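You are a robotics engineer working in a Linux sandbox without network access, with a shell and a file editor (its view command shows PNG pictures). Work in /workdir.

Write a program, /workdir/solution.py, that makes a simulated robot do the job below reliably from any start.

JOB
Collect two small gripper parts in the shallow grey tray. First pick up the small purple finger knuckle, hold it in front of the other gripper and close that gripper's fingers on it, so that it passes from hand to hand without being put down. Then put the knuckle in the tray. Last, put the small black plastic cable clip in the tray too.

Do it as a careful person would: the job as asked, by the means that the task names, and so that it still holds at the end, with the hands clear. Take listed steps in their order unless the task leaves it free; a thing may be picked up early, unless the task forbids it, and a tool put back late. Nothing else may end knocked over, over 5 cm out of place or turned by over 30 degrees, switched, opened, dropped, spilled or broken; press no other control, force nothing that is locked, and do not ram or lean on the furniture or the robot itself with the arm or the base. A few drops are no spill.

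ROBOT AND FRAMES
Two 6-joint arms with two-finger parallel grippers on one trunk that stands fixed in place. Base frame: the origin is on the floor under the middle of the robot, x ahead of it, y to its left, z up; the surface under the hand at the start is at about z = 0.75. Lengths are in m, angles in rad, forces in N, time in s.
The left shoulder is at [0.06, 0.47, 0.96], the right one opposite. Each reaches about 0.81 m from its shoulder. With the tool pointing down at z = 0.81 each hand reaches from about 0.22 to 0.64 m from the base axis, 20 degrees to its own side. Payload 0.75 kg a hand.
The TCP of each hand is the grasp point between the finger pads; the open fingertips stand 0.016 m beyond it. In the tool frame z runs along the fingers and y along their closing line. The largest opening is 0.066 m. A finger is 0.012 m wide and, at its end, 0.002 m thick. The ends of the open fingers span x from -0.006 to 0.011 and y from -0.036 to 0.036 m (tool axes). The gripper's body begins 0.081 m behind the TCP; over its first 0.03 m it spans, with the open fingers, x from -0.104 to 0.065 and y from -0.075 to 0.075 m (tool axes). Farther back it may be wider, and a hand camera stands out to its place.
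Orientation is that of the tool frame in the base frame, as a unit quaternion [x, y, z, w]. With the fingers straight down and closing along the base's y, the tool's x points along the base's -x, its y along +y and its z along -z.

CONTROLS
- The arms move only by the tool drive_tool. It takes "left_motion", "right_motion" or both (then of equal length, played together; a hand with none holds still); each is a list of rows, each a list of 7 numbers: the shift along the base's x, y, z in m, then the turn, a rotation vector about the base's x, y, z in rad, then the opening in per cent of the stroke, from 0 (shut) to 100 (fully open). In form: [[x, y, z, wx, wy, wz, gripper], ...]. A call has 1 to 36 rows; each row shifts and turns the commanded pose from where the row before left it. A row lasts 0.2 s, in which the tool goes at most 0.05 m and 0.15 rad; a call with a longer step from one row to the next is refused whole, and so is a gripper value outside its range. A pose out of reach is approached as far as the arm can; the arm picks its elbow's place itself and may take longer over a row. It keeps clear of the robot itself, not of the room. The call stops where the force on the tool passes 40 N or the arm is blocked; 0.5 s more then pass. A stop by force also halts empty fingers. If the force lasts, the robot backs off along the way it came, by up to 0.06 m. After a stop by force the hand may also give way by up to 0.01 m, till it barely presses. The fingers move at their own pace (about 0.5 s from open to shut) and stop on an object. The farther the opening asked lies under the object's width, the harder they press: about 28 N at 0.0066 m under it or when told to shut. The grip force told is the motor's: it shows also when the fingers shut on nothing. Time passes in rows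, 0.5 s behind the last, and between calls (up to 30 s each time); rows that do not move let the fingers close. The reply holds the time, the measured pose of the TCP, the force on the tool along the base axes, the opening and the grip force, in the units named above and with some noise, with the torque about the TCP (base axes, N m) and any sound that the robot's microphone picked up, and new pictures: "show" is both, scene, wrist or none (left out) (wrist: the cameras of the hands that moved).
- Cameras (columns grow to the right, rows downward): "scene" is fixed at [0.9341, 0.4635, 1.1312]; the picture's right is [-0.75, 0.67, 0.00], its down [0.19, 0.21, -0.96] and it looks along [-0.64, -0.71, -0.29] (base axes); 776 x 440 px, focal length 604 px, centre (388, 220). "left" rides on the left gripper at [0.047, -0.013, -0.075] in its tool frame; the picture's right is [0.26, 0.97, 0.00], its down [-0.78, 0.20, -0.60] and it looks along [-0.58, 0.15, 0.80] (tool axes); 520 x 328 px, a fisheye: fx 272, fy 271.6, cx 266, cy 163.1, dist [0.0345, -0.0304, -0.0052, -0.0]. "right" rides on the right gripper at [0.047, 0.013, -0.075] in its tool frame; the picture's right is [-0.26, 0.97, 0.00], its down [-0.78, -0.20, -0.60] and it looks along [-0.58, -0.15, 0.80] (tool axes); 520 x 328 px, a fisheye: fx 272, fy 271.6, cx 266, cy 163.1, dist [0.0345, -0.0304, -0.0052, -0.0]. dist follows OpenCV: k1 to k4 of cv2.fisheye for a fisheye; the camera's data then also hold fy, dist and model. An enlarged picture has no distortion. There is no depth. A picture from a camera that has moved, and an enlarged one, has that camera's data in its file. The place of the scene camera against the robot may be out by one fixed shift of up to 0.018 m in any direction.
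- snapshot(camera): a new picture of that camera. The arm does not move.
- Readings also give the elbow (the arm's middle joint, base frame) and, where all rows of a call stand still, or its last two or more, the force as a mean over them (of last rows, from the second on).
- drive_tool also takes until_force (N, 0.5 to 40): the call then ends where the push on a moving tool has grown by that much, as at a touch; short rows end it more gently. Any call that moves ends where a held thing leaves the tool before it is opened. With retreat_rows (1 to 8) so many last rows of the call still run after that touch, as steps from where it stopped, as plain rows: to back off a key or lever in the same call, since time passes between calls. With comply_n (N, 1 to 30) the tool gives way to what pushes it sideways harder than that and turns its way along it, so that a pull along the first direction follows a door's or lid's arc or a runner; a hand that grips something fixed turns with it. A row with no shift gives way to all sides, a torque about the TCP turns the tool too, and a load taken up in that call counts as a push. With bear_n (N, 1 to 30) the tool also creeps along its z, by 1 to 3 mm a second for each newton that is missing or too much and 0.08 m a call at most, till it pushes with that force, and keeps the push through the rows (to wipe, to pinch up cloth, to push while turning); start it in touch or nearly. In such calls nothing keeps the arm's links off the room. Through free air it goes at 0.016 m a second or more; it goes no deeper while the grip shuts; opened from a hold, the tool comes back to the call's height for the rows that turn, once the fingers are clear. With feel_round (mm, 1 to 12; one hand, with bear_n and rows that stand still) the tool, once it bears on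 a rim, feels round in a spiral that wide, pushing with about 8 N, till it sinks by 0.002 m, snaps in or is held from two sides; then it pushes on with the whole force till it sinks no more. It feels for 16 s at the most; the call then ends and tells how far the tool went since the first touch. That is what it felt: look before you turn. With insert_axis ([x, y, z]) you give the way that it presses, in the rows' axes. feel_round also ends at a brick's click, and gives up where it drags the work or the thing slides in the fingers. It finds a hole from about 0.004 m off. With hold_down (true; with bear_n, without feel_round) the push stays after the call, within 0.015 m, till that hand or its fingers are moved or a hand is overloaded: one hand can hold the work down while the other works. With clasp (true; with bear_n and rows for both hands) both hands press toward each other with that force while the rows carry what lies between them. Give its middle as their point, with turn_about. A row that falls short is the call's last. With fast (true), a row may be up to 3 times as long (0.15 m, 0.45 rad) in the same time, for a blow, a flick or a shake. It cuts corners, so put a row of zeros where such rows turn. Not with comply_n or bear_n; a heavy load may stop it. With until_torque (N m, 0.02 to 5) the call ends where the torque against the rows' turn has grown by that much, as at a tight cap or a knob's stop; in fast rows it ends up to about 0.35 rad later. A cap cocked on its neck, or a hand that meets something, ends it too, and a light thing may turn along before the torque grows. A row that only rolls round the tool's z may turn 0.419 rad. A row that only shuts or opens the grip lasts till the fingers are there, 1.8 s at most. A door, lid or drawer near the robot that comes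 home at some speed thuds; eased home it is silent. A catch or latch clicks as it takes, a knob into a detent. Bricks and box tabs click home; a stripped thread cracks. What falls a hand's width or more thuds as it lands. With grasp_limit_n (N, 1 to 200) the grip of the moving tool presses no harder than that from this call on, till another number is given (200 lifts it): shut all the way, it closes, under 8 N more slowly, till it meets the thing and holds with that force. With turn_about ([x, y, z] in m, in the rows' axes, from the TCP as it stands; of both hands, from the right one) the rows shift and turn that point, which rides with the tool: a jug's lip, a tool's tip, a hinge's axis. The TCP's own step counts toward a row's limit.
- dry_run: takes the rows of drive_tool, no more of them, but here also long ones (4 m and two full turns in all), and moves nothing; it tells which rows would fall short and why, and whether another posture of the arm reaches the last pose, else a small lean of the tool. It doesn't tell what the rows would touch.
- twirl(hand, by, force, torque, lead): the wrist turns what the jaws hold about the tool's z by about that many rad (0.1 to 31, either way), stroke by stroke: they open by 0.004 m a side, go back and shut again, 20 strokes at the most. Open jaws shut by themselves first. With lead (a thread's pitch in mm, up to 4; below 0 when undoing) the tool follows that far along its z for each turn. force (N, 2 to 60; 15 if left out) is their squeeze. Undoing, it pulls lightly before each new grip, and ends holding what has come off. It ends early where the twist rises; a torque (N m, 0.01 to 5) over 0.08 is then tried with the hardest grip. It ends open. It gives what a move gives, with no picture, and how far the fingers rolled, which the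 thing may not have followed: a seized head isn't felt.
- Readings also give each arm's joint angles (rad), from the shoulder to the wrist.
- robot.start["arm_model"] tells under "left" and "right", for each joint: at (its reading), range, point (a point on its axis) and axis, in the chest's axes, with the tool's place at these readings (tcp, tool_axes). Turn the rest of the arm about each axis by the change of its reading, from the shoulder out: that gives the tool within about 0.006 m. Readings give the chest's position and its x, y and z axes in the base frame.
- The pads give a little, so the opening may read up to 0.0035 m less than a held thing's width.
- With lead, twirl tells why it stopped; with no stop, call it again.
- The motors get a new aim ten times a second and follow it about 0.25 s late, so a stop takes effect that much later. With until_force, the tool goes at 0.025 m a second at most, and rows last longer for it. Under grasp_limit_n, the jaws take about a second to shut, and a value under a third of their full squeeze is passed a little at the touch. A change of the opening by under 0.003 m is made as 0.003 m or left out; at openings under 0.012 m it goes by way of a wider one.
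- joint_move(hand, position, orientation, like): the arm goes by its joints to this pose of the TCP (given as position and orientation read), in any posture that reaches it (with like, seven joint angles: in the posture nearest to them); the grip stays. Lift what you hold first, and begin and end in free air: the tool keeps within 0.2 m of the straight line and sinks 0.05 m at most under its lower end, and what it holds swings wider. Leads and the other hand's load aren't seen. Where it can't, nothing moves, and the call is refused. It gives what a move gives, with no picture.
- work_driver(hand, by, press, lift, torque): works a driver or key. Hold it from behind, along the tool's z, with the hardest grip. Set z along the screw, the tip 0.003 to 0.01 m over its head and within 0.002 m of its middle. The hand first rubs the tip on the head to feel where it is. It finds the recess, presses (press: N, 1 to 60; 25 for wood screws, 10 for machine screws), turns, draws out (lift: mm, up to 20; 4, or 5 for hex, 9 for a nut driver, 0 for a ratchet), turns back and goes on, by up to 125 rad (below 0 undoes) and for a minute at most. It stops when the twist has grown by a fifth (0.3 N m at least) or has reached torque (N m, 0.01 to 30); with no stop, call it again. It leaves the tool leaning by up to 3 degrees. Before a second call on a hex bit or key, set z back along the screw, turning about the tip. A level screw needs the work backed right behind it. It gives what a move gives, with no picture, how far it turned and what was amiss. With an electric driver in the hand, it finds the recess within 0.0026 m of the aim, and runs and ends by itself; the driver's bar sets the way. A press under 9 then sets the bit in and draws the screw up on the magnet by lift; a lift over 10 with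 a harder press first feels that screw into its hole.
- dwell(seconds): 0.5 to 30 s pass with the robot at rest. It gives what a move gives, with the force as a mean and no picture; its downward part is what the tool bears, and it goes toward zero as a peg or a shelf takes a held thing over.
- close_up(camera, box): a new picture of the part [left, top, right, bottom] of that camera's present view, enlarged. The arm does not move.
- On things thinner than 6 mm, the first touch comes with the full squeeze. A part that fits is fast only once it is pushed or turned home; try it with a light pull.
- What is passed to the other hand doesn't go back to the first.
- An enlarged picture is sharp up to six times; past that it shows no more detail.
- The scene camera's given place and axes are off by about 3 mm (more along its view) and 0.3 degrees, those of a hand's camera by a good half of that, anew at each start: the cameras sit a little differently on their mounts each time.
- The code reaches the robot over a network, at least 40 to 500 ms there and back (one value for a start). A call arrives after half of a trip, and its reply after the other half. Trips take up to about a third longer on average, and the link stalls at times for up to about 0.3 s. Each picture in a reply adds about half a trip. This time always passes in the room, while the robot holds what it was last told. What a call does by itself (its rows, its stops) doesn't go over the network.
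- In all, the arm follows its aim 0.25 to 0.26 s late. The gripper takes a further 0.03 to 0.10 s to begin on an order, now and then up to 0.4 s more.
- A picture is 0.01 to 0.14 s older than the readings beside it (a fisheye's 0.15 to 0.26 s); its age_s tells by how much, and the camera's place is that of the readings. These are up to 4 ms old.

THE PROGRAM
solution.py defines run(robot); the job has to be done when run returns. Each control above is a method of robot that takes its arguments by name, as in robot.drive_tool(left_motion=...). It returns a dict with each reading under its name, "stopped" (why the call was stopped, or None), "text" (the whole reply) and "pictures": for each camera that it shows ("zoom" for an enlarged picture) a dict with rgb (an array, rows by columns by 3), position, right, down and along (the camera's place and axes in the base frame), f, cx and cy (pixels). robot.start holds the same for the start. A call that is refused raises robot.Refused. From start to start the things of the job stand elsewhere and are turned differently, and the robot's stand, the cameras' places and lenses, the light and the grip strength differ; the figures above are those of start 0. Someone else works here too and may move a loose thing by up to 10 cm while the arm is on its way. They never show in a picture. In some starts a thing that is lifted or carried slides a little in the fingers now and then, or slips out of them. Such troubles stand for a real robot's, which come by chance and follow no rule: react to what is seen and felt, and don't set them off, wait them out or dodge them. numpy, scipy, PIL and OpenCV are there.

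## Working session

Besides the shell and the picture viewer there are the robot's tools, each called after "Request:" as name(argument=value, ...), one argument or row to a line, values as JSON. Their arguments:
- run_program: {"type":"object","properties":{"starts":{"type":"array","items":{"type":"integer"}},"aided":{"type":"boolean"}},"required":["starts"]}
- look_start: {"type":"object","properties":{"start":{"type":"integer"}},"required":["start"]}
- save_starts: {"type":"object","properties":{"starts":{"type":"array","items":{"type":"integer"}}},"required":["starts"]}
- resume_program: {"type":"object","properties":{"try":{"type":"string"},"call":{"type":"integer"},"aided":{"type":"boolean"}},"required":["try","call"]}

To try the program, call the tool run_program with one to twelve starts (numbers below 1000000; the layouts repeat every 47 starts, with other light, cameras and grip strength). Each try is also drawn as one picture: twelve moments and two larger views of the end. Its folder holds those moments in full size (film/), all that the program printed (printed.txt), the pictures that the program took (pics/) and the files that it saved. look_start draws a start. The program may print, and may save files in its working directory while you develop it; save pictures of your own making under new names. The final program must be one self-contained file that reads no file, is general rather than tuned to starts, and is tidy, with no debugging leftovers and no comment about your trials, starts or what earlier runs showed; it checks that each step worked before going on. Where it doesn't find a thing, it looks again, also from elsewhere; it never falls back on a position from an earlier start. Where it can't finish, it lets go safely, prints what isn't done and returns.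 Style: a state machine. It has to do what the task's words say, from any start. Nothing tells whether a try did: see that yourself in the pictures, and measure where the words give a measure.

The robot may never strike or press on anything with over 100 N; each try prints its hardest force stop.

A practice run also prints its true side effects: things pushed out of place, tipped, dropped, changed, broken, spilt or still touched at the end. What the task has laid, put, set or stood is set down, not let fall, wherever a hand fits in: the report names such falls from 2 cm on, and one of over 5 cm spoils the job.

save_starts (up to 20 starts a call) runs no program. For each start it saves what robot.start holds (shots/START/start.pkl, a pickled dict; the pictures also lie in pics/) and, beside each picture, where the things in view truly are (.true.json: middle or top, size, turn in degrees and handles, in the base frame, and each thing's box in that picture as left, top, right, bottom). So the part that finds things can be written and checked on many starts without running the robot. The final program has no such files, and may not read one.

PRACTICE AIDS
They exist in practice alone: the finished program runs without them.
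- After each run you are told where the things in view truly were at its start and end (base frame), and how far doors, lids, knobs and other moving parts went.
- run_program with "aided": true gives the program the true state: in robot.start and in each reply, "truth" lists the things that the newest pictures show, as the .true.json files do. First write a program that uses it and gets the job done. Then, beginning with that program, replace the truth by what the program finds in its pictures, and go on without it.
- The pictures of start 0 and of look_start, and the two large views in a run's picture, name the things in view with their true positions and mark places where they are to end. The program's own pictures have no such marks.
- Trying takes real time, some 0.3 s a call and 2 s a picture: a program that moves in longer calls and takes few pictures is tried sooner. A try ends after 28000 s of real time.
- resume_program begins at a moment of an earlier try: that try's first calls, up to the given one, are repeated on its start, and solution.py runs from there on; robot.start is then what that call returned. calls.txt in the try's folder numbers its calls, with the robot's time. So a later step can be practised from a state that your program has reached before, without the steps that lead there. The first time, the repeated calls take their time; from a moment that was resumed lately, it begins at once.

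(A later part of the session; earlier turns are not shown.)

```bash
cd /workdir/dev && cat src/2_vision.py
```

```text
# --------------------------------------------------------------------------------------- pictures

WOOD = np.array([195, 150, 80], np.float32)  # Pictures are balanced to give the bench this colour.


class Lens:
    """A pinhole or fisheye camera at one place."""

    def __init__(self, picture, pose=None):
        left, _, right = np.linalg.svd(np.c_[picture["right"], picture["down"], picture["along"]])
        self.pose = make_pose(picture["position"], left @ right) if pose is None else pose
        self.origin = place_of(self.pose)
        self.focal = np.array([picture["f"], picture.get("fy", picture["f"])])
        self.centre = np.array([picture["cx"], picture["cy"]])
        self.distortion = picture["dist"] if picture.get("model") == "fisheye" else None
        self.size = np.array(picture["rgb"].shape[1::-1])

    def stretch(self, angle):
        return 1 + sum(k * angle ** (2 * n + 2) for n, k in enumerate(self.distortion))

    def pixels(self, points):
        local = transform(inverse(self.pose), points)
        across = np.maximum(length(local[:, :2]), 1e-9)
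        angle = np.minimum(np.arctan2(across, local[:, 2]), 80 * DEG)
        radius = np.tan(angle) if self.distortion is None else angle * self.stretch(angle)
        return self.centre + self.focal * local[:, :2] * (radius / across)[:, None]

    def rays(self, pixels):
        flat = (np.atleast_2d(pixels) - self.centre) / self.focal
        radius = np.maximum(length(flat), 1e-9)
        angle = np.arctan(radius)
        if self.distortion is not None:
            for _ in range(8):
                angle = radius / self.stretch(angle)
        return np.c_[flat * (np.sin(angle) / radius)[:, None], np.cos(angle)] @ axes_of(self.pose).T

    def at_height(self, pixel, z):
        ray = self.rays(pixel)[0]
        return self.origin + ray * (z - self.origin[2]) / min(ray[2], -1e-3)

    def shows(self, pixels, margin=0):
        return np.all((pixels >= margin) & (pixels < self.size - margin), axis=-1)

    def pixel_size(self, point):
        return length(point - self.origin) / self.focal[0]

    def silhouette(self, pieces, pose):
        mask = np.zeros(self.size[::-1], np.uint8)
        for piece in pieces:
            corners = transform(pose, piece)
            corners = np.vstack([corners, (corners + np.roll(corners, len(corners) // 2, 0)) / 2])
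            cv2.fillConvexPoly(mask, cv2.convexHull(self.pixels(corners).astype(np.int32)), 1)
        return mask > 0


class View(Lens):
    """A picture with balanced colours; `hidden` marks where the hand's own fingers are."""

    def __init__(self, picture, gain):
        super().__init__(picture)
        blur = 0.6 if self.focal[0] < 750 else 1.1
        self.rgb = cv2.GaussianBlur(picture["rgb"].astype(np.float32), (0, 0), blur) * gain
        self.red, self.green, self.blue = cv2.split(self.rgb)
        self.hidden = np.zeros(self.red.shape, bool)

    def sample(self, image, pixels):
        """The image's values at the pixels, and zero outside it."""
        column, row = np.clip(pixels, 0, self.size - 1).astype(int).T
        return image[row, column] * self.shows(pixels)

    def purple(self):
        return (self.red + self.blue) / 2 - self.green > 0.06 * (self.green + 20)

    def black(self):
        """Dark and without colour, unlike a shadow on wood."""
        light = np.percentile(self.green, 80)
        dark = (3 * self.red - 2 * self.blue < 0.74 * light) & (self.green < 0.36 * light)
        tinted = cv2.blur(np.minimum(self.red, self.blue) - self.green, (3, 3)) > 4
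        return dark & ~grow(tinted, 3)

    @cached_property
    def brownness(self):
        """About 0.1 inside the tray, 0.3 on its outer walls and 0.7 on wood, in light or shade."""
        return ((self.red - self.blue) / (self.red + self.blue + 1)
                + 2 * (self.red - self.green) / (self.red + self.green + 1))

    def grey(self, limit=0.25):
        return (self.brownness > -0.2) & (self.brownness < limit) & (self.green > 35)

    def wood(self):
        return (self.brownness > 0.55) & (self.red > 60)


def colour_gain(picture):
    """The gains that give the bench its standard colour in this camera's pictures."""
    view = View(picture, 1)
    pixels = view.pixels(grid(np.linspace(0.3, 0.7, 40), np.linspace(-0.4, 0.4, 60), TABLE_Z))
    column, row = pixels[view.shows(pixels)].astype(int).T
    colours = view.rgb[row, column] if len(row) > 100 else view.rgb.reshape(-1, 3)
    warmth = colours[:, 0] - colours[:, 2]
    return WOOD / np.median(colours[warmth >= 0.6 * np.percentile(warmth, 90)], axis=0)


def grow(mask, radius):
    size = 2 * int(np.ceil(radius)) + 1
    return cv2.dilate(mask.astype(np.uint8), cv2.getStructuringElement(cv2.MORPH_ELLIPSE, (size, size))) > 0


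def blobs(mask, smallest):
    """The outlines of the connected parts of a mask that have at least the given area."""
    for contour in cv2.findContours(mask.astype(np.uint8), cv2.RETR_EXTERNAL, cv2.CHAIN_APPROX_NONE)[0]:
        if cv2.contourArea(contour) >= smallest:
            yield contour[:, 0]


def filled(contour, view):
    return cv2.fillPoly(np.zeros(view.red.shape, np.uint8), [contour], 1) > 0


def edge_rays(view, contour, background=None, channels=None, count=240):
    """Rays through the edges along a contour, where it borders on the given background."""
    points = gaussian_filter1d(contour.astype(float), 1.5, axis=0, mode="wrap")
    along = np.roll(points, -2, 0) - np.roll(points, 2, 0)
    outward = np.c_[-along[:, 1], along[:, 0]] / np.maximum(length(along), 1e-6)[:, None]
    keep = view.shows(points, 3) & ~view.sample(view.hidden, points + 3 * outward)
    if background is not None:
        keep &= view.sample(background, points + 4 * outward)
    chosen = np.flatnonzero(keep)[:: 1 + keep.sum() // count]
    points, outward = points[chosen], outward[chosen]

    steps = np.linspace(-1, 1, 17) * (2.5 if view.focal[0] < 750 else 5)
    column, row = np.moveaxis(points[:, None] + steps[:, None] * outward[:, None], -1, 0)
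    profiles = np.array([map_coordinates(channel, [row, column], order=1, mode="nearest")
                         for channel in channels or (view.red, view.green, view.blue)])
    change = np.sum(np.diff(profiles) ** 2, axis=0)
    change = np.maximum(change - 0.4 * change.max(axis=1, keepdims=True), 1e-9)
    offset = change @ (steps[1:] + steps[:-1]) / 2 / change.sum(axis=1)
    return view.rays(points + offset[:, None] * outward + 0.5)


# ------------------------------------------------------------------------------- matching outlines

LYING = np.array([0.05, 0.05, 0.02, 0.06, 0.06, 1.0])  # How far a guess may be off: shift and turn.
HELD = np.array([0.02, 0.02, 0.02, 0.15, 0.15, 0.15])
STANDING = np.array([0.05, 0.05, 0.008, 0.05, 0.05, 1.0])
FINGERS = np.array([3 * MM, 3 * MM, 3 * MM, 1e-4, 1e-4, 1e-4])


def outline_gaps(shape, pose, origin, rays):
    """By how much each ray misses the shape's outline (m), and how that changes with the pose."""
    forward = transform(pose, shape.middle)[0] - origin
    distance = length(forward)
    forward /= distance
    sideways = np.cross(forward, np.eye(3)[np.argmin(abs(forward))])
    sideways /= length(sideways)
    frame = np.array([sideways, np.cross(forward, sideways), forward])

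    def flatten(local):
        return distance * local[:, :2] / np.maximum(local[:, 2:], 0.05 * length(local)[:, None])

    seen = flatten(rays @ frame.T)
    gaps, normals, touches = np.full(len(rays), np.inf), np.zeros((len(rays), 2)), np.ones((len(rays), 3))
    for piece in shape.pieces:
        local = (transform(pose, piece) - origin) @ frame.T
        flat = flatten(local)
        first = cv2.convexHull((flat / MM).astype(np.float32), returnPoints=False)[:, 0]
        edges = np.roll(flat[first], -1, 0) - flat[first]
        sizes = np.maximum(length(edges), 1e-12)
        outward = np.c_[edges[:, 1], -edges[:, 0]] / sizes[:, None]
        beyond = seen @ outward.T - np.sum(outward * flat[first], axis=1)
        beyond[:, sizes < 1e-7] = -np.inf
        nearer = beyond.max(axis=1) < gaps
        edge = beyond.argmax(axis=1)[nearer]
        share = np.sum((seen[nearer] - flat[first[edge]]) * edges[edge], axis=1) / sizes[edge] ** 2
        share = np.clip(share, 0, 1)[:, None]
        gaps[nearer], normals[nearer] = beyond.max(axis=1)[nearer], outward[edge]
        touches[nearer] = (1 - share) * local[first[edge]] + share * local[np.roll(first, -1)[edge]]

    depth = np.maximum(touches[:, 2:], 0.01)
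    push = distance * np.c_[normals, -np.sum(normals * touches[:, :2] / depth, axis=1)] / depth @ frame
    return gaps, -np.c_[push, np.cross(touches @ frame + origin - place_of(pose), push)]


def fit_outline(view, rays, guess, slack, rounds=24):
    """Shift and turn the guess till its outline follows the rays, heedless of stray ones."""
    shape, pose = guess.shape, guess.pose
    noise = max(0.7 * view.pixel_size(guess.middle), 0.12 * MM)
    scales = np.geomspace(max(shape.size[0] / 8, noise), noise, rounds - rounds // 6)
    damping = 1 / np.repeat([shape.size[0] / 3, 0.3], 3) ** 2
    for scale in np.r_[scales, [noise] * (rounds // 6)]:
        gaps, slopes = outline_gaps(shape, pose, view.origin, rays)
        weighted = slopes.T * (1 + (gaps / scale) ** 2) ** -1.5 / (3 * scale) ** 2
        drift = np.r_[place_of(pose) - place_of(guess.pose), turn_between(guess.pose, pose)]
        step = -np.linalg.solve(weighted @ slopes + np.diag(slack ** -2 + damping),
                                weighted @ gaps + drift / slack ** 2)
        pose = make_pose(place_of(pose) + step[:3], Rotation.from_rotvec(step[3:]).as_matrix() @ axes_of(pose))
    gaps, _ = outline_gaps(shape, pose, view.origin, rays)
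    return Sighting(shape, pose, float(np.mean(1 / (1 + (gaps / (2.5 * noise)) ** 2))))


def overlap(view, mask, sighting):
    """How much of the mask and the sighting's silhouette coincide, from 0 to 1."""
    model = view.silhouette(sighting.shape.pieces, sighting.pose) & ~view.hidden
    return np.sum(model & mask) / max(np.sum(model | mask), 1)


def on_bench(point):
    return 0.19 < point[0] < 0.78 and abs(point[1]) < 0.55


# ---------------------------------------------------------------------------------- finding things


@dataclass
class Part:
    name: str
    shapes: list  # The ways that it can lie.
    colour: object  # The method of View that marks its pixels.

    def contours(self, view, point):
        """Outlines of this part's colour, and of about the size that it would have at the point."""
        size = self.shapes[0].size / view.pixel_size(point)
        mask = binary_fill_holes(self.colour(view) | view.hidden) & ~view.hidden
        return [contour for contour in blobs(mask, 0.3 * size[1] * size[2])
                if np.ptp(contour, axis=0).max() < 2 * size[0] and view.shows(contour, 1).all()]

    def candidates(self, view, surface_z=TABLE_Z):
        """Places on a level surface that show this part's colour and size, the likeliest first."""
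        found = []
        for contour in blobs(self.colour(view) & ~view.hidden, 4):
            point = view.at_height(contour.mean(axis=0), surface_z + 6 * MM)
            if not on_bench(point):
                continue
            size = self.shapes[0].size / view.pixel_size(point)
            oddness = abs(np.log((cv2.contourArea(contour) + len(contour) / 2) / (0.6 * size[0] * size[1])))
            if oddness < 1.5 and np.ptp(contour, axis=0).max() < 2 * size[0]:
                blob = filled(contour, view)
                around = grow(blob, 2 + size[1] / 2) & ~grow(blob, 2)
                bare = np.mean(view.green[around] > 70)
                if bare > 0.5:
                    found.append((oddness + 4 * (1 - bare), point))
        return [point for _, point in sorted(found, key=lambda entry: entry[0])]

    def recognise(self, view, point):
        """The part lying near the point in an enlarged picture, in whichever way, or None."""
        best = None
        for contour in self.contours(view, point)[:4]:
            rays = edge_rays(view, contour)
            if len(rays) < 30:
                continue
            middle = view.at_height(contour.mean(axis=0), point[2])
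            for shape in self.shapes:
                guesses = shift(*(middle - shape.middle)) @ turn("z", degrees(0, 315, 45))
                rough = [fit_outline(view, rays[::3], Sighting(shape, pose), LYING, 10) for pose in guesses]
                for start in sorted(rough, key=lambda fit: -fit.match)[:4]:
                    level = start.on_table().pose @ shift(z=start.pose[2, 3] - TABLE_Z)
                    fit = fit_outline(view, rays, Sighting(shape, level), LYING)
                    fit.match *= overlap(view, filled(contour, view), fit)
                    if abs(fit.pose[2, 3] - TABLE_Z) < 0.04 and (best is None or fit.match > best.match + 0.02):
                        best = fit
                if best and best.match > 0.8:
                    return best
        return best if best and best.match > 0.55 else None

    def follow(self, view, expected, slack):
        """The part lying about as expected in an enlarged picture, or None."""
        contours = self.contours(view, expected.middle)
        if not contours:
            return None
        pixel = view.pixels(expected.middle)[0]
        contour = min(contours, key=lambda contour: length(contour.mean(axis=0) - pixel) / len(contour))
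        rays = edge_rays(view, contour)
        if len(rays) < 30:
            return None
        centred = view.origin + view.rays(contour.mean(axis=0))[0] * length(expected.middle - view.origin)
        fits = [fit_outline(view, rays, replace(expected, pose=shift(*offset) @ expected.pose), slack)
                for offset in (np.zeros(3), centred - expected.middle)]
        best = max(fits, key=lambda fit: fit.match)
        return best if best.match > 0.45 and overlap(view, filled(contour, view), best) > 0.5 else None


KNUCKLE = Part("knuckle", knuckle_shapes(), View.purple)
CLIP = Part("cable clip", clip_shapes(), View.black)


def tray_guess(view):
    """The place and turn on the bench where a grey rectangle on wood matches best."""
    cell = 6 * MM
    xs, ys = np.arange(0.15, 0.9, cell), np.arange(-0.6, 0.6, cell)
    pixels = view.pixels(grid(xs, ys, TABLE_Z + TRAY_RIM))
    evidence = view.sample(view.grey().astype(np.float32) - view.wood(), pixels).reshape(len(xs), -1)
    offsets = np.stack(np.meshgrid(*[np.arange(-20, 21) * cell] * 2, indexing="ij"), -1)
    yaws, scores = degrees(0, 170, 10), []
    for yaw in yaws:
        outside = np.max(abs(offsets @ turn("z", yaw)[:2, :2]) - TRAY.size[:2] / 2, axis=-1)
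        inner, rim = outside < 0, (outside > 8 * MM) & (outside < 28 * MM)
        pattern = inner / inner.sum() - rim / rim.sum()
        scores.append(cv2.filter2D(evidence, -1, pattern, borderType=cv2.BORDER_CONSTANT))
    scores = np.array(scores) * (xs < 0.75)[:, None]
    yaw, row, column = np.unravel_index(scores.argmax(), scores.shape)
    return Sighting(TRAY, shift(xs[row], ys[column], TABLE_Z) @ turn("z", yaws[yaw]))


def rim_evidence(view, grey, tray):
    """The share of the rim that the picture confirms, less twice the share that it contradicts."""
    angles = degrees(0, 357, 3)
    around = np.c_[np.cos(angles), np.sin(angles), np.zeros(len(angles))]
    around = around[np.min(abs(around[:, :2]), axis=1) < 0.64]
    rim = around / np.max(abs(around), axis=1, keepdims=True) * TRAY.size / 2 + TRAY.middle
    pixels = view.pixels(transform(tray.pose, rim))
    inward = view.pixels(transform(tray.pose, rim * [0.97, 0.97, 1])) - pixels
    inward *= 3.5 / np.maximum(length(inward), 1e-9)[:, None]
    inside, outside = pixels + inward, pixels - inward
    free = view.sample(~view.hidden, inside) & view.sample(~view.hidden, outside)
    confirmed = view.sample(grey, inside) & ~view.sample(grey, outside)
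    contradicted = view.sample(view.wood() & (view.red > 120), inside) | view.sample(grey, outside)
    return np.mean(free & confirmed) - 2 * np.mean(free & contradicted)


def fit_tray(view, guess):
    """The tray's rim, fitted to the edge of the grey patch at the guess; None without such a patch."""
    patch = view.silhouette(TRAY.pieces, guess.pose) & view.grey() & ~view.hidden
    if patch.sum() < 300:
        return None
    level = np.median(view.brownness[patch])
    grey = view.grey(level + 0.1) & ~view.hidden
    near = grey & grow(patch, 0.03 / view.pixel_size(guess.middle))
    rays = joined(edge_rays(view, contour, ~grey & (view.red > 60), [np.clip(view.brownness, level, level + 0.25)])
                  for contour in blobs(near, 60) if np.any(patch & filled(contour, view)))
    if len(rays) < 60:
        return None
    fit = fit_outline(view, rays, guess, STANDING)
    return replace(fit, match=rim_evidence(view, grey, fit))


def recognise_tray(view, expected=None):
    """The tray in a whole picture, or None. Where it is expected, less of it needs to show."""
    fits = []
    for guess in filter(None, (expected, tray_guess(view))):
        fit = fit_tray(view, guess)
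        if not fit or not on_bench(fit.middle) or abs(fit.pose[2, 3] - TABLE_Z) > 0.035:
            continue
        unmoved = expected is not None and length(fit.middle - expected.middle) < 0.035
        if expected is not None and fit.pose[:3, 0] @ expected.pose[:3, 0] < 0:
            fit.pose = fit.pose @ turn("z", np.pi)
        if fit.match > (0.24 if unmoved else 0.6):
            fits.append(fit)
    return max(fits, key=lambda fit: fit.match, default=None)


def find_fingers(view, expected, gap):
    """The true pose of the fingertips in an enlarged picture from their hand, or None."""
    shape = Shape(finger_pieces(gap))
    view.hidden[:] = False
    dark = view.red < 0.45 * np.percentile(view.red, 85)
    bright = view.red > 0.55 * np.percentile(view.red, 85)
    rays = joined(edge_rays(view, contour, bright, count=5000) for contour in blobs(dark, 500))
    tips = transform(expected, [(0, gap / 2, 0), (0, -gap / 2, 0)]) - view.origin
    near = [rays[rays @ tip / length(tip) > np.cos(0.13)][::3] for tip in tips]
    if min(map(len, near)) < 35:
        return None
    fit = fit_outline(view, np.vstack(near), Sighting(shape, expected), FINGERS)
    return fit if fit.match > 0.7 else None
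```

```bash
cd /workdir/dev && cat src/3_arm.py
```

```text
# ------------------------------------------------------------------------------------------- arms

UPPER_ARM, FOREARM, HAND = np.hypot(0.0595, 0.3), 0.3, 0.1998
ELBOW_OFFSET = np.arctan2(0.0595, 0.3)
FRICTION = np.array([2.2, 0, 6, 3, 4, 2.5]) * 1e-3  # How far each joint trails its aim (rad),
FRICTION_BY_REACH = np.array([0, 0.047, 0, 0, 0, 0])  # and how much farther per metre of reach.
FULL_GAP = 0.066
DECK_X, DECK_Z = 0.2, 0.832  # The front and the top of the slab that carries the arms.
BODY = np.array([  # The hand's outermost points, from the fingertips: cameras, rail and wrist.
    (x, side * y, z) for side in (1, -1) for x, y, z in (
        (0.062, 0.03, -0.094), (-0.107, 0.025, -0.097), (-0.118, 0.025, -0.155),
        (0.02, 0.075, -0.097), (-0.02, 0.075, -0.097), (0.04, 0.04, -0.25), (-0.04, 0.04, -0.25))])
TOO_HARD = 40  # No pose is used that costs more than this.


class Arm:
    """One arm. Its poses are those of the point midway between the fingertips."""

    def __init__(self, robot, side, readings):
        self.robot, self.side, self.readings = robot, side, readings
        self.outward = 1 if side == "left" else -1
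        self.shoulder = np.array([0.06, 0.47 * self.outward, 0.96])
        self.tips = shift(3.1 * MM, 0, 16.2 * MM)
        self.calibrated = False
        self.gap = FULL_GAP
        self.held = None  # A Sighting of what the fingers hold, from the fingertips.

    @property
    def tool(self):
        axes = Rotation.from_quat(self.readings[f"{self.side}_orientation"]).as_matrix()
        return make_pose(self.readings[f"{self.side}_position"], axes)

    @property
    def pose(self):
        return self.tool @ self.tips

    @property
    def width(self):
        return self.readings[f"{self.side}_gripper_width"]

    @property
    def shut_on_nothing(self):
        return self.width < 4 * MM

    def pose_at(self, joints):
        waist, shoulder, elbow, twist, pitch, roll = np.moveaxis(joints, -1, 0)
        return (shift(*self.shoulder) @ turn("z", waist) @ turn("y", shoulder + ELBOW_OFFSET) @ shift(z=UPPER_ARM)
                @ turn("y", elbow - ELBOW_OFFSET) @ shift(z=FOREARM)
                @ turn("z", twist) @ turn("y", pitch) @ turn("z", roll) @ shift(z=HAND) @ self.tips)

    def wrist_at(self, pose):
        return place_of(pose @ inverse(self.tips) @ shift(z=-HAND)) - self.shoulder

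    def joints_at(self, pose):
        wrist = self.wrist_at(pose)
        x, y, z = np.moveaxis(wrist, -1, 0)
        cosine = (length(wrist) ** 2 - UPPER_ARM ** 2 - FOREARM ** 2) / (2 * UPPER_ARM * FOREARM)
        waist, bend = np.arctan2(y, x), np.arccos(np.clip(cosine, -1, 1))
        lean = (np.arctan2(np.hypot(x, y), z)
                - np.arctan2(FOREARM * np.sin(bend), UPPER_ARM + FOREARM * np.cos(bend)))
        rest = turn("y", -lean - bend) @ turn("z", -waist) @ pose
        return np.stack([waist, lean - ELBOW_OFFSET, bend + ELBOW_OFFSET,
                         np.arctan2(rest[..., 1, 2], rest[..., 0, 2]),
                         np.arccos(np.clip(rest[..., 2, 2], -1, 1)),
                         np.arctan2(rest[..., 2, 1], -rest[..., 2, 0])], -1)

    def strain(self, pose):
        """The cost of a pose for being near the ends of the joints' ranges, the bench or the robot."""
        _, shoulder, elbow, twist, pitch, roll = np.moveaxis(self.joints_at(pose), -1, 0)
        stretch = length(self.wrist_at(pose))
        body = transform(pose, BODY)
        floor = np.where(body[..., 0] < DECK_X, DECK_Z, TABLE_Z)
        return (excess(stretch, 0.56, 0.012) + excess(stretch, 0.583, 0.001)
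                + excess(shoulder, 1.12, 0.04) + excess(shoulder, 1.18, 0.005) + excess(elbow, 2.7, 0.05)
                + excess(abs(twist), 2.7, 0.06) + excess(abs(pitch - 1.2), 0.75, 0.04)
                + excess(abs(roll), 2.7, 0.06) + lack(body[..., 2] - floor, 0.035, 0.005).max(-1))

    def leaning(self, point, lean):
        """The hand at the point, with its fingers pointing down and away from the shoulder."""
        away = point - self.shoulder
        return (shift(*np.moveaxis(point, -1, 0)) @ turn("z", np.arctan2(away[..., 1], away[..., 0]))
                @ turn("y", -lean) @ DOWN)

    def overlooking(self, point, distance):
        """The most upright easy pose in which the hand's camera sees the point past the fingers."""
        leans = degrees(0, 45, 5)
        poses = self.leaning(point, leans) @ shift(0.35 * distance, 0, -distance)
        return cheapest(self.strain(poses) + leans / (10 * DEG), poses)[1]

    def is_near(self, pose, distance, angle):
        return (length(place_of(pose) - place_of(self.pose)) < distance
                and length(turn_between(self.pose, pose)) < angle)

    def headroom(self, pose):
        """How far the hand and what it holds stay above everything low on the bench."""
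        ends = self.held_points() if self.held else np.zeros((1, 3))
        points = transform(pose, np.vstack([BODY, ends, np.zeros(3)]))
        return np.min(points[..., 2] - np.where(points[..., 0] < DECK_X, DECK_Z + 0.02, CLUTTER_Z), axis=-1)

    def held_points(self):
        return transform(self.held.pose, self.held.shape.points)

    def play(self, steps):
        """Run rows of shifts and turns, and check that nothing stopped them or was lost."""
        opening = 100 * min(self.gap / FULL_GAP, 1.0)
        parts = 1 + np.maximum(length(steps[:, :3]) / 0.048, length(steps[:, 3:]) / 0.145).astype(int)
        rows = [[*map(float, step), float(opening)] for step in np.repeat(steps / parts[:, None], parts, 0)]
        for first in range(0, len(rows), 36):
            reply = self.robot.drive_tool(**{f"{self.side}_motion": rows[first:first + 36]})
            self.readings.update(reply)
            if self.held and self.shut_on_nothing:
                self.held = None
                raise Setback(f"the part has slipped from the {self.side} hand")
            if reply["stopped"]:
                raise Setback(f"the {self.side} arm was stopped: {reply['stopped']}")

    def grip(self, gap):
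        self.gap = gap
        self.play(np.zeros((3, 6)))

    def follow(self, path, pace):
        """Run along a path of joint angles, starting and ending gently and aiming ahead of friction."""
        poses = self.pose_at(path)
        effort = np.max([length(np.diff(place_of(poses), axis=0)) / pace,
                         length(turn_between(poses[:-1], poses[1:])) / 0.1,
                         abs(np.diff(path, axis=0)).max(axis=1) / 0.14], axis=0)
        effort = np.r_[0, np.cumsum(effort + 1e-9)]
        count = int(np.ceil(effort[-1])) + 2
        speed = np.minimum(np.minimum(np.arange(count), np.arange(count)[::-1]) + 1, 3)
        timed = interp1d(effort, path, axis=0)(effort[-1] * (np.cumsum(speed) / speed.sum()))
        padded = np.vstack([path[0], path[0], timed, path[-1]])
        heading = padded[3:] - padded[:-3]
        reach = length(self.wrist_at(self.pose_at(timed))[:, :2])
        lead = (FRICTION + np.outer(reach, FRICTION_BY_REACH)) * np.sign(heading) * (abs(heading) > 1.2e-3)
        aims = self.pose_at(np.vstack([path[0], timed + lead, path[-1] + lead[-1], path[-1]])) @ inverse(self.tips)
        self.play(np.c_[np.diff(place_of(aims), axis=0), turn_between(aims[:-1], aims[1:])])

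    def line(self, start, goal):
        shares = np.linspace(0, 1, 12)[:, None]
        poses = shift(*(place_of(start) + shares * (place_of(goal) - place_of(start))).T)
        poses[:, :3, :3] = Rotation.from_rotvec(shares * turn_between(start, goal)).as_matrix() @ axes_of(start)
        return self.joints_at(poses)

    def move(self, goal, tolerance=1.5 * MM, pace=0.015):
        """Go straight to a pose nearby, and make up for falling short."""
        for _ in range(3):
            self.follow(self.line(self.pose, goal), pace)
            if length(place_of(goal) - place_of(self.pose)) < tolerance:
                break

    def travel(self, goal):
        """Go to any pose by the joints, high enough to pass over the things on the bench."""
        start = self.pose
        above_start, above_goal = (shift(z=max(-self.headroom(pose), 0)) @ pose for pose in (start, goal))
        shares = np.linspace(0, 1, 60)
        first, last = self.joints_at(above_start), self.joints_at(above_goal)
        level = first + shares[:, None] * (last - first)
        for lift in np.arange(0, 0.5, 0.02):
            arc = level - lift * np.outer(np.sin(np.pi * shares), [0, 1, 0, 0, 0, 0])
            if self.headroom(self.pose_at(arc)).min() > -3 * MM:
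                break
        self.follow(np.vstack([self.line(start, above_start), arc, self.line(above_goal, goal)]), 0.028)
        if length(place_of(goal) - place_of(self.pose)) > 6 * MM:
            self.move(goal, 6 * MM)

    def back_off(self, distance):
        self.move(self.pose @ shift(z=-distance), 0.02)

    def park(self):
        goal = self.leaning(np.array([0.3, 0.33 * self.outward, 0.98]), 0.0)
        if length(place_of(goal) - place_of(self.pose)) > 0.02:
            self.travel(goal)


# ------------------------------------------------------------------------------------------ plans

PLAY = 14 * MM  # The fingers are opened this much wider than what they take or let go of.
LOOK_BACK = shift(0.018, 0, -0.075)  # From a grip to where the hand's camera has a good view of it.


def open_fingers(shape):
    """Points all over the ends of the fingers, as they are opened for a part of this shape."""
    pieces = [piece for height in range(6, 37, 6) for piece in finger_pieces(shape.size[1] + PLAY, height * MM)]
    return np.unique(joined(pieces), axis=0)


def room_in_tray(points, taken, inside=True):
    """How far sets of points, given from the tray, stay from its walls and from the spots taken."""
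    flat, low = points[..., :2], points[..., 2] < TRAY_RIM + 6 * MM
    to_wall = np.min(TRAY_INSIDE - abs(flat), -1) if inside else np.max(abs(flat) - TRAY.size[:2] / 2, -1)
    to_taken = np.min([np.ones_like(to_wall)] + [length(flat - spot[:2]) for spot in taken], axis=0)
    return np.where(low, to_wall, 1).min(axis=-1), np.where(low, to_taken, 1).min(axis=-1)


def plan_grip(arm, sighting, tray, taken=(), for_hand_over=False):
    """The cost and the pose, from the part, of the best grip; it leans only as far as it has to."""
    shape = sighting.shape
    along, lean, tip, yaw, roll = combinations(
        shape.grips, degrees(-55, 55, 5), degrees(-20, 20, 4), degrees(-24, 24, 8), (0, np.pi))
    height = 1.5 * MM + 4.9 * MM * abs(np.sin(lean)) + (shape.size[1] + PLAY + 2 * MM) / 2 * abs(np.sin(tip))
    grips = (shift(along) @ turn("z", yaw) @ shift(-3 * MM * np.sin(lean), 0, height)
             @ turn("y", lean) @ turn("x", tip) @ DOWN @ turn("z", roll))
    poses = sighting.pose @ grips
    from_tray = inverse(tray.on_table().pose) @ sighting.on_table().pose
    inside = np.all(abs(place_of(from_tray)[:2]) < TRAY_INSIDE)
    fingers = transform(shift(z=inside * TRAY_FLOOR) @ from_tray @ grips, open_fingers(shape))
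    to_wall, to_taken = room_in_tray(fingers, taken, inside)
    cost = (arm.strain(poses) + (lean / 0.35) ** 2 + (tip / 0.11) ** 2 + (yaw / 0.18) ** 2
            + excess(height, shape.size[2] / 2 + MM, MM)
            + lack(to_wall, 3 * MM, 1.5 * MM) + lack(to_taken, 20 * MM, 1.5 * MM)
            + 0.25 * abs(arm.joints_at(poses)[:, 5] - arm.joints_at(arm.pose)[5]))
    if for_hand_over:
        cost += lack(lean * np.sign(along), 0, DEG)
    return cheapest(cost, grips)


def finger_profile():
    """Points round a finger's end, as seen along the closing line."""
    corners = finger_pieces(0, 0.02)[0][[4, 0, 2, 6]] * [1, 0, 1]
    return np.vstack([np.linspace(first, last, 12) for first, last in zip(corners, corners[1:])])


def plan_hand_over(giver, receiver, best_heading):
    """The cost, the giver's pose, and the receiver's grip from the knuckle.

    The knuckle is held upright by its lower boss. The receiver takes the upper one from the other
    side, with its fingers closing the same way and its camera above, looking down on the knuckle.
    """
    held = giver.held
    giver_tips = inverse(held.pose)
    upright = shift(*held.shape.middle) @ turn("z", np.pi if giver_tips[0, 3] > 0 else 0.0)

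    slant, along, depth = combinations(degrees(130, 170, 10), [9 * MM, 11 * MM], [4 * MM, 2 * MM])
    grips = upright @ shift(along) @ turn("y", slant) @ DOWN @ shift(z=depth)
    profile = finger_profile()
    apart = transform(grips, profile)[:, :, None] - transform(giver_tips, profile)
    room = length(apart[..., [0, 2]]).min(axis=(1, 2))
    grip_cost = (((slant - 150 * DEG) / 0.2) ** 2 + excess(along, 9 * MM, 1.5 * MM)
                 + lack(depth, 4 * MM, 1.5 * MM) + lack(room, 7 * MM, 0.8 * MM))

    choice, x, z, heading, tilt = combinations(np.arange(len(grips)), (0.4, 0.44), (0.88, 0.91, 0.94, 0.98),
                                               degrees(-40, 40, 10), degrees(-10, 40, 10))
    knuckle = (shift(x, 0, z) @ turn("z", heading - giver.outward * np.pi / 2) @ turn("y", tilt - np.pi / 2)
               @ inverse(upright))
    giving, taking = knuckle @ giver_tips, knuckle @ grips[choice]
    cost = (grip_cost[choice] + giver.strain(giving) + receiver.strain(taking)
            + receiver.strain(taking @ LOOK_BACK)
            + lack(giver.headroom(giving), 0, 0.01) + lack(receiver.headroom(taking), 0, 0.01)
            + ((heading - best_heading) / 0.6) ** 2 + (tilt / 0.3) ** 2 + (z - 0.88) / 0.05 + (0.44 - x) / 0.1)
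    return cheapest(cost, giving, grips[choice])


def lowest_on(surface_z, poses, points):
    """The poses, raised or lowered till the lowest of the hand's points is at the surface."""
    return shift(z=surface_z - transform(poses, points)[..., 2].min(axis=-1)) @ poses


def plan_place(arm, tray, held, taken=()):
    """The cost and the pose, from the tray, where the held part rests on its floor.

    It keeps clear of the spots taken; the first part leaves an easy spot for the next.
    """
    spots = grid(np.arange(-48, 49, 8), np.arange(-24, 25, 8), 0) * MM
    spot, lean, roll = combinations(np.arange(len(spots)), degrees(0, 55, 5), degrees(-60, 60, 30))
    points = np.vstack([transform(held.pose, held.shape.points[::4]), open_fingers(held.shape)])
    poses = inverse(tray.pose) @ arm.leaning(transform(tray.pose, spots[spot]), lean) @ turn("z", roll)
    poses = shift(*(spots[spot] - transform(poses, held.middle)[:, 0]).T) @ poses
    poses = lowest_on(TRAY_FLOOR + 3 * MM, poses, points)

    to_wall, to_taken = room_in_tray(transform(poses, points), taken)
    slope = np.arccos(np.minimum(abs((poses @ held.pose)[:, 2, 2]), 1))
    cost = (arm.strain(tray.pose @ poses) + (slope / 0.35) ** 2 + excess(lean, 20 * DEG, 0.15) + (roll / 0.8) ** 2
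            + lack(to_wall, 20 * MM, 4 * MM) + lack(to_taken, 34 * MM, 3 * MM))
    crowding = lack(length(spots[:, None] - spots), 0.052, 0.004)
    for_next = np.min(crowding + cost.reshape(len(spots), -1).min(axis=1), axis=1)[spot]
    return cheapest(cost if taken else cost + 1.2 * for_next, cost, poses)[1:]
```

```bash
cd /workdir/dev && cat src/4_job.py
```

```text
# ------------------------------------------------------------------------------------------- eyes


class Eyes:
    """The scene camera and the two hand cameras."""

    def __init__(self, robot, arms):
        self.robot, self.arms = robot, arms
        self.first = robot.start["pictures"]
        self.gains = {camera: colour_gain(picture) for camera, picture in self.first.items()}
        self.mounts = {side: inverse(arm.tool) @ Lens(self.first[side]).pose for side, arm in arms.items()}

    def lens(self, camera):
        pose = self.arms[camera].tool @ self.mounts[camera] if camera in self.arms else None
        return Lens(self.first[camera], pose)

    def view(self, camera, picture):
        view = View(picture, self.gains[camera])
        if camera in self.arms:
            arm = self.arms[camera]
            fingers = view.silhouette(finger_pieces(arm.width, 0.04), arm.pose)
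            view.hidden = grow(fingers, 0.8 * MM / view.pixel_size(place_of(arm.pose)))
        return view

    def look(self, camera):
        return self.view(camera, self.robot.snapshot(camera=camera)["pictures"][camera])

    def zoom(self, camera, point, radius):
        """An enlarged picture of what lies within the radius round the point."""
        lens = self.lens(camera)
        half = np.clip(radius / lens.pixel_size(point), 30, lens.size[1] / 2)
        centre = np.clip(lens.pixels(point)[0], half, lens.size - half)
        box = [int(edge) for edge in (*(centre - half), *(centre + half))]
        return self.view(camera, self.robot.close_up(camera=camera, box=box)["pictures"]["zoom"])

    def calibrate(self, arm):
        """Measure where the wide open fingertips stand from the hand's camera."""
        if not arm.calibrated and arm.width > FULL_GAP - MM:
            fingers = find_fingers(self.zoom(arm.side, place_of(arm.pose), 0.048), arm.pose, FULL_GAP)
            if fingers:
                arm.tips = shift(*place_of(inverse(arm.tool) @ fingers.pose))
                arm.calibrated = True

    def find(self, camera, part):
        """The part, if this camera shows it, or None."""
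        for point in part.candidates(self.look(camera))[:4]:
            if sighting := part.recognise(self.zoom(camera, point, 0.03), point):
                return sighting
        return None

    def follow(self, arm, part, expected, slack, radius=0.027):
        return part.follow(self.zoom(arm.side, expected.middle, radius), expected, slack)


# -------------------------------------------------------------------------------------------- job


class State(Enum):
    SURVEY = "survey"
    PICK_KNUCKLE = "pick_knuckle"
    HAND_OVER = "hand_over"
    PLACE_KNUCKLE = "place_knuckle"
    PICK_CLIP = "pick_clip"
    PLACE_CLIP = "place_clip"
    CHECK = "check"
    RECOVER = "recover"
    GIVE_UP = "give_up"
    DONE = "done"


class Job:
    """Each state is the method of its name, and returns the state that follows."""

    TRIES = 7  # Setbacks that one state may have.
    LOOKOUTS = [(0.39, 0.08), (0.56, 0.02), (0.32, -0.06), (0.55, -0.12), (0.36, 0.24), (0.54, 0.18)]

    def __init__(self, robot):
        self.robot = robot
        readings = dict(robot.start)
        self.arms = {side: Arm(robot, side, readings) for side in ("left", "right")}
        self.eyes = Eyes(robot, self.arms)
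        self.giver, self.receiver = self.arms["left"], self.arms["right"]
        self.carrier = self.receiver  # The arm that last took a part toward the tray.
        self.tray = None
        self.passed = False
        self.released = set()  # The names of the parts that were last let go on the tray's floor.
        self.stored = {}  # For each part seen in the tray, by name: where, from the tray.
        self.state = State.SURVEY
        self.setbacks = Counter()

    def run(self):
        while self.state is not State.DONE:
            try:
                self.state = getattr(self, self.state.value)()
            except (Setback, self.robot.Refused) as trouble:
                print(f"{self.state.value}: {trouble}")
                self.setbacks[self.state] += 1
                self.state = State.RECOVER if self.failures < self.TRIES else State.GIVE_UP

    @property
    def failures(self):
        return self.setbacks[self.state]

    def vary(self, *ways):
        """One of the ways to do a thing: the first, and the next after each setback of this state."""
        return ways[self.failures % len(ways)]

    # The states

    def survey(self):
        for arm in self.arms.values():
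            self.eyes.calibrate(arm)
        self.locate_tray()
        return State.PICK_KNUCKLE

    def pick_knuckle(self):
        if self.passed:
            if self.may_stay(KNUCKLE):
                return State.PICK_CLIP
            self.pick(self.receiver, KNUCKLE, self.locate(KNUCKLE))
            return State.PLACE_KNUCKLE
        knuckle = self.locate(KNUCKLE)
        self.giver = min(self.arms.values(), key=lambda arm: (
            plan_grip(arm, knuckle, self.tray, for_hand_over=True)[0]
            + self.placing_cost(self.other(arm), knuckle)))
        self.receiver = self.other(self.giver)
        self.pick(self.giver, KNUCKLE, knuckle, True)
        return State.HAND_OVER

    def hand_over(self):
        giver, receiver = self.giver, self.receiver
        grip = self.present()
        knuckle = replace(giver.held, pose=giver.pose @ giver.held.pose)
        receiver.gap = FULL_GAP
        receiver.travel(knuckle.pose @ grip @ LOOK_BACK)
        self.eyes.calibrate(receiver)
        knuckle = (self.eyes.follow(receiver, KNUCKLE, knuckle, HELD, 0.045)
                   or self.eyes.follow(receiver, KNUCKLE, knuckle, HELD, 0.08))
        if not knuckle:
            raise Setback(f"the {receiver.side} hand does not see the knuckle")
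        self.take(receiver, KNUCKLE, knuckle, grip, HELD)

        giver.held = None
        giver.grip(knuckle.shape.size[1] + PLAY)
        if receiver.shut_on_nothing:
            raise Setback("the knuckle has not stayed in the other hand")
        self.passed = True
        giver.back_off(0.06)
        giver.gap = FULL_GAP
        giver.park()
        return State.PLACE_KNUCKLE

    def place_knuckle(self):
        self.place(self.receiver, KNUCKLE)
        return State.PICK_CLIP

    def pick_clip(self):
        if self.may_stay(CLIP):
            return State.CHECK
        clip = self.locate(CLIP)
        arm = min(self.arms.values(), key=lambda arm: (
            plan_grip(arm, clip, self.tray)[0] + self.placing_cost(arm, clip) + 2 * (arm is not self.carrier)))
        self.pick(arm, CLIP, clip)
        return State.PLACE_CLIP

    def place_clip(self):
        self.place(self.carrier, CLIP)
        return State.CHECK

    def check(self):
        for part in KNUCKLE, CLIP:
            if not self.lies_in_tray(part):
                raise Setback(f"the {part.name} is not seen in the tray")
        for arm in self.arms.values():
            arm.park()
        print("Done: the knuckle has passed from hand to hand, and it and the clip lie in the tray.")
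        return State.DONE

    def recover(self):
        """Draw the empty hands back, and go on from what is held and what lies in the tray."""
        for arm in self.arms.values():
            if arm.shut_on_nothing:
                arm.held = None
            if not arm.held:
                if arm.gap < FULL_GAP:
                    arm.grip(max(arm.gap, 0.028))
                    arm.back_off(0.05)
                    arm.grip(FULL_GAP)
                if self.other(arm).held:
                    arm.park()
        if self.tray is None:
            return State.SURVEY
        if KNUCKLE.name in self.stored:
            return State.PLACE_CLIP if self.carrier.held else State.PICK_CLIP
        if self.receiver.held:
            self.passed = True
            return State.PLACE_KNUCKLE
        return State.HAND_OVER if self.giver.held else State.PICK_KNUCKLE

    def give_up(self):
        for arm in sorted(self.arms.values(), key=lambda arm: arm.held is not None):
            try:
                if arm.held:
                    self.put_back(arm)
                arm.gap = FULL_GAP
                arm.park()
            except (Setback, self.robot.Refused) as trouble:
                print(f"give_up: {trouble}")
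        undone = [] if self.passed else ["passing the knuckle from hand to hand"]
        missing = [part for part in (KNUCKLE, CLIP) if part.name not in self.stored]
        undone += [f"putting the {part.name} in the tray" for part in missing]
        print("Not done:", "; ".join(undone or ["moving the hands clear"]))
        return State.DONE

    # Looking for things

    def other(self, arm):
        return self.arms["right" if arm.side == "left" else "left"]

    def search(self, name, spot):
        """Try each camera where it is, then the hands' cameras from over the bench."""
        scene = self.vary(["scene"], ["scene"], [])
        for camera in *scene, self.carrier.side, self.other(self.carrier).side:
            if sighting := spot(camera):
                return sighting
        for arm in self.carrier, self.other(self.carrier):
            if self.other(arm).held:
                continue
            self.other(arm).park()
            for x, y in self.LOOKOUTS:
                arm.travel(arm.overlooking(np.array([x, y * arm.outward, TABLE_Z]), 0.14))
                for camera in arm.side, *scene:
                    if sighting := spot(camera):
                        return sighting
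        raise Setback(f"the {name} is nowhere to be seen")

    def locate(self, part):
        return self.search(part.name, lambda camera: self.eyes.find(camera, part)).on_table()

    def locate_tray(self):
        self.tray = self.search("tray", lambda camera: recognise_tray(self.eyes.look(camera), self.tray)).on_table()

    def near_tray(self, sighting):
        return np.all(abs(transform(inverse(self.tray.pose), sighting.middle)[0, :2]) < TRAY_INSIDE + 0.04)

    def go_over_tray(self, arm):
        self.other(arm).park()
        pose = arm.overlooking(self.tray.middle, self.vary(0.14, 0.17, 0.11))
        if not arm.is_near(pose, 0.015, 0.2):
            arm.travel(pose)

    def lies_in_tray(self, part):
        """Whether one picture shows the tray with the part in it."""
        self.stored.pop(part.name, None)
        self.go_over_tray(self.carrier)
        for camera in self.carrier.side, "scene":
            view = self.eyes.look(camera)
            tray = recognise_tray(view, self.tray)
            if not tray:
                continue
            self.tray = tray.on_table()
            for point in part.candidates(view, tray.pose[2, 3] + TRAY_FLOOR):
                spot = transform(inverse(tray.pose), point)[0]
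                if np.all(abs(spot[:2]) < TRAY_INSIDE):
                    self.stored[part.name] = spot
                    return True
        return False

    def may_stay(self, part):
        """Whether the part lies in the tray, set down there or fallen where it cannot be taken."""
        return (part.name in self.released or self.failures > 1) and self.lies_in_tray(part)

    # Handling things

    def placing_cost(self, arm, sighting):
        held = replace(sighting, pose=inverse(DOWN))
        return plan_place(arm, self.tray, held)[0]

    def pick(self, arm, part, sighting, for_hand_over=False):
        self.other(arm).park()
        arm.gap = FULL_GAP
        for looks in range(4):
            cost, grip = plan_grip(arm, sighting, self.tray, self.stored.values(), for_hand_over)
            lookout = sighting.pose @ grip @ LOOK_BACK
            if looks and cost > TOO_HARD:
                raise Setback(f"the {arm.side} hand cannot get at the {part.name}")
            if looks and arm.is_near(lookout, 0.04, 0.5):
                break
            arm.travel(lookout)
            self.eyes.calibrate(arm)
            sighting = (part.recognise(self.eyes.zoom(arm.side, sighting.middle, 0.045), sighting.middle)
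                        or self.eyes.find(arm.side, part))
            if not sighting:
                raise Setback(f"the {part.name} is not where it was seen")
            if self.near_tray(sighting):
                self.tray = (recognise_tray(self.eyes.look(arm.side), self.tray) or self.tray).on_table()
        else:
            raise Setback(f"the {part.name} does not keep its place")
        self.take(arm, part, sighting, grip, LYING)
        self.carrier = arm
        self.released.discard(part.name)
        arm.move(shift(z=0.04) @ arm.pose, 0.02, 0.01)

    def take(self, arm, part, sighting, grip, slack):
        """Bring the fingers round the part, looking on the way, and close them on it."""
        width = sighting.shape.size[1]
        arm.gap = width + PLAY
        goal = sighting.pose @ grip
        for back in 0.03, 0.0, 0.0, 0.0:
            arm.move(goal @ shift(z=-back), 2.5 * MM if back else 1.5 * MM, 0.015 if back else 0.008)
            seen = self.eyes.follow(arm, part, sighting, slack)
            if not seen and not back:
                break
            if not seen or length(seen.middle - sighting.middle) > 0.015:
                raise Setback(f"the {part.name} is no longer where it was")
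            sighting = seen
            goal = sighting.pose @ grip if back else make_pose(place_of(sighting.pose @ grip), axes_of(goal))
            if np.all(abs(place_of(inverse(arm.pose) @ goal)) < np.array([2, 2, 1.5]) * MM):
                break
        arm.grip(width + 3 * MM)
        arm.grip(0.0)
        if not width - 4.5 * MM < arm.width < width + 2.5 * MM:
            raise Setback(f"the fingers closed to {arm.width / MM:.1f} mm, which is not the {part.name}'s width")
        in_hand = inverse(arm.pose) @ sighting.pose
        arm.held = replace(sighting, pose=shift(y=-transform(in_hand, place_of(grip))[0, 1]) @ in_hand)

    def check_hold(self, arm, part):
        """See how the part sits in the fingers; tells how far it has slid."""
        expected = replace(arm.held, pose=arm.pose @ arm.held.pose)
        seen = self.eyes.follow(arm, part, expected, HELD * [0.3, 0.3, 0.3, 1, 1, 1], 0.032)
        if not seen:
            return 0.0
        before = arm.held_points()
        arm.held = replace(seen, pose=inverse(arm.pose) @ seen.pose)
        return length(arm.held_points() - before).max()

    def present(self):
        """Hold the knuckle out for the other hand; gives that hand's grip."""
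        self.check_hold(self.giver, KNUCKLE)
        for _ in range(3):
            cost, pose, grip = plan_hand_over(self.giver, self.receiver, self.vary(0, 30 * DEG, -30 * DEG))
            if cost > TOO_HARD or self.failures == 3:
                self.put_back(self.giver)
                raise Setback("the knuckle sits badly for the other hand, and is taken anew")
            self.giver.travel(pose)
            if self.check_hold(self.giver, KNUCKLE) < 2.5 * MM:
                break
        return grip

    def follow_tray(self, arm, expected):
        """The tray as the hand's camera shows it; if it is not as expected, it is looked for anew."""
        tray = recognise_tray(self.eyes.look(arm.side), expected)
        if not tray or length(tray.middle - expected.middle) > 0.035:
            self.locate_tray()
            raise Setback("the tray is not where it was seen")
        self.tray = tray.on_table()
        return tray

    def place(self, arm, part):
        """Bring the part down into the tray, looking on the way, let go and see that it lies there."""
        self.carrier = arm
        self.go_over_tray(arm)
        self.check_hold(arm, part)
        tray = self.follow_tray(arm, self.tray)
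        cost, pose = plan_place(arm, tray, arm.held, self.stored.values())
        if cost > TOO_HARD:
            raise Setback(f"the tray is out of the {arm.side} arm's reach")
        goal = tray.pose @ pose
        for _ in range(3):
            arm.move(shift(z=self.vary(0.04, 0.06, 0.08)) @ goal, 4 * MM)
            tray = self.follow_tray(arm, tray)
            before, goal = goal, make_pose(place_of(tray.pose @ pose), axes_of(goal))
            if length((place_of(goal) - place_of(before))[:2]) < 6 * MM:
                break
        self.set_down(arm, goal)
        self.released.add(part.name)
        if not self.lies_in_tray(part):
            raise Setback(f"the {part.name} is not seen in the tray")

    def set_down(self, arm, pose):
        arm.move(pose, 2 * MM, 0.008)
        width, arm.held = arm.width, None
        arm.grip(width + PLAY)
        arm.move(shift(z=0.04) @ arm.pose, 0.02, 0.01)
        arm.grip(FULL_GAP)

    def put_back(self, arm):
        """Set what the hand holds down on a bare spot of the bench."""
        self.other(arm).park()
        view = self.eyes.look("scene")
        spots = grid(np.arange(0.34, 0.5, 0.02), np.arange(-0.3, 0.31, 0.02), TABLE_Z)
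        cluttered = ~view.sample(~grow(~view.wood(), 25), view.pixels(spots))
        poses = lowest_on(TABLE_Z + MM, arm.leaning(spots, 15 * DEG), np.vstack([arm.held_points(), np.zeros(3)]))
        pose = cheapest(arm.strain(poses) + 30 * cluttered + length(spots - place_of(arm.pose)) / 0.1, poses)[1]
        arm.travel(shift(z=0.04) @ pose)
        self.set_down(arm, pose)


def run(robot):
    Job(robot).run()
```

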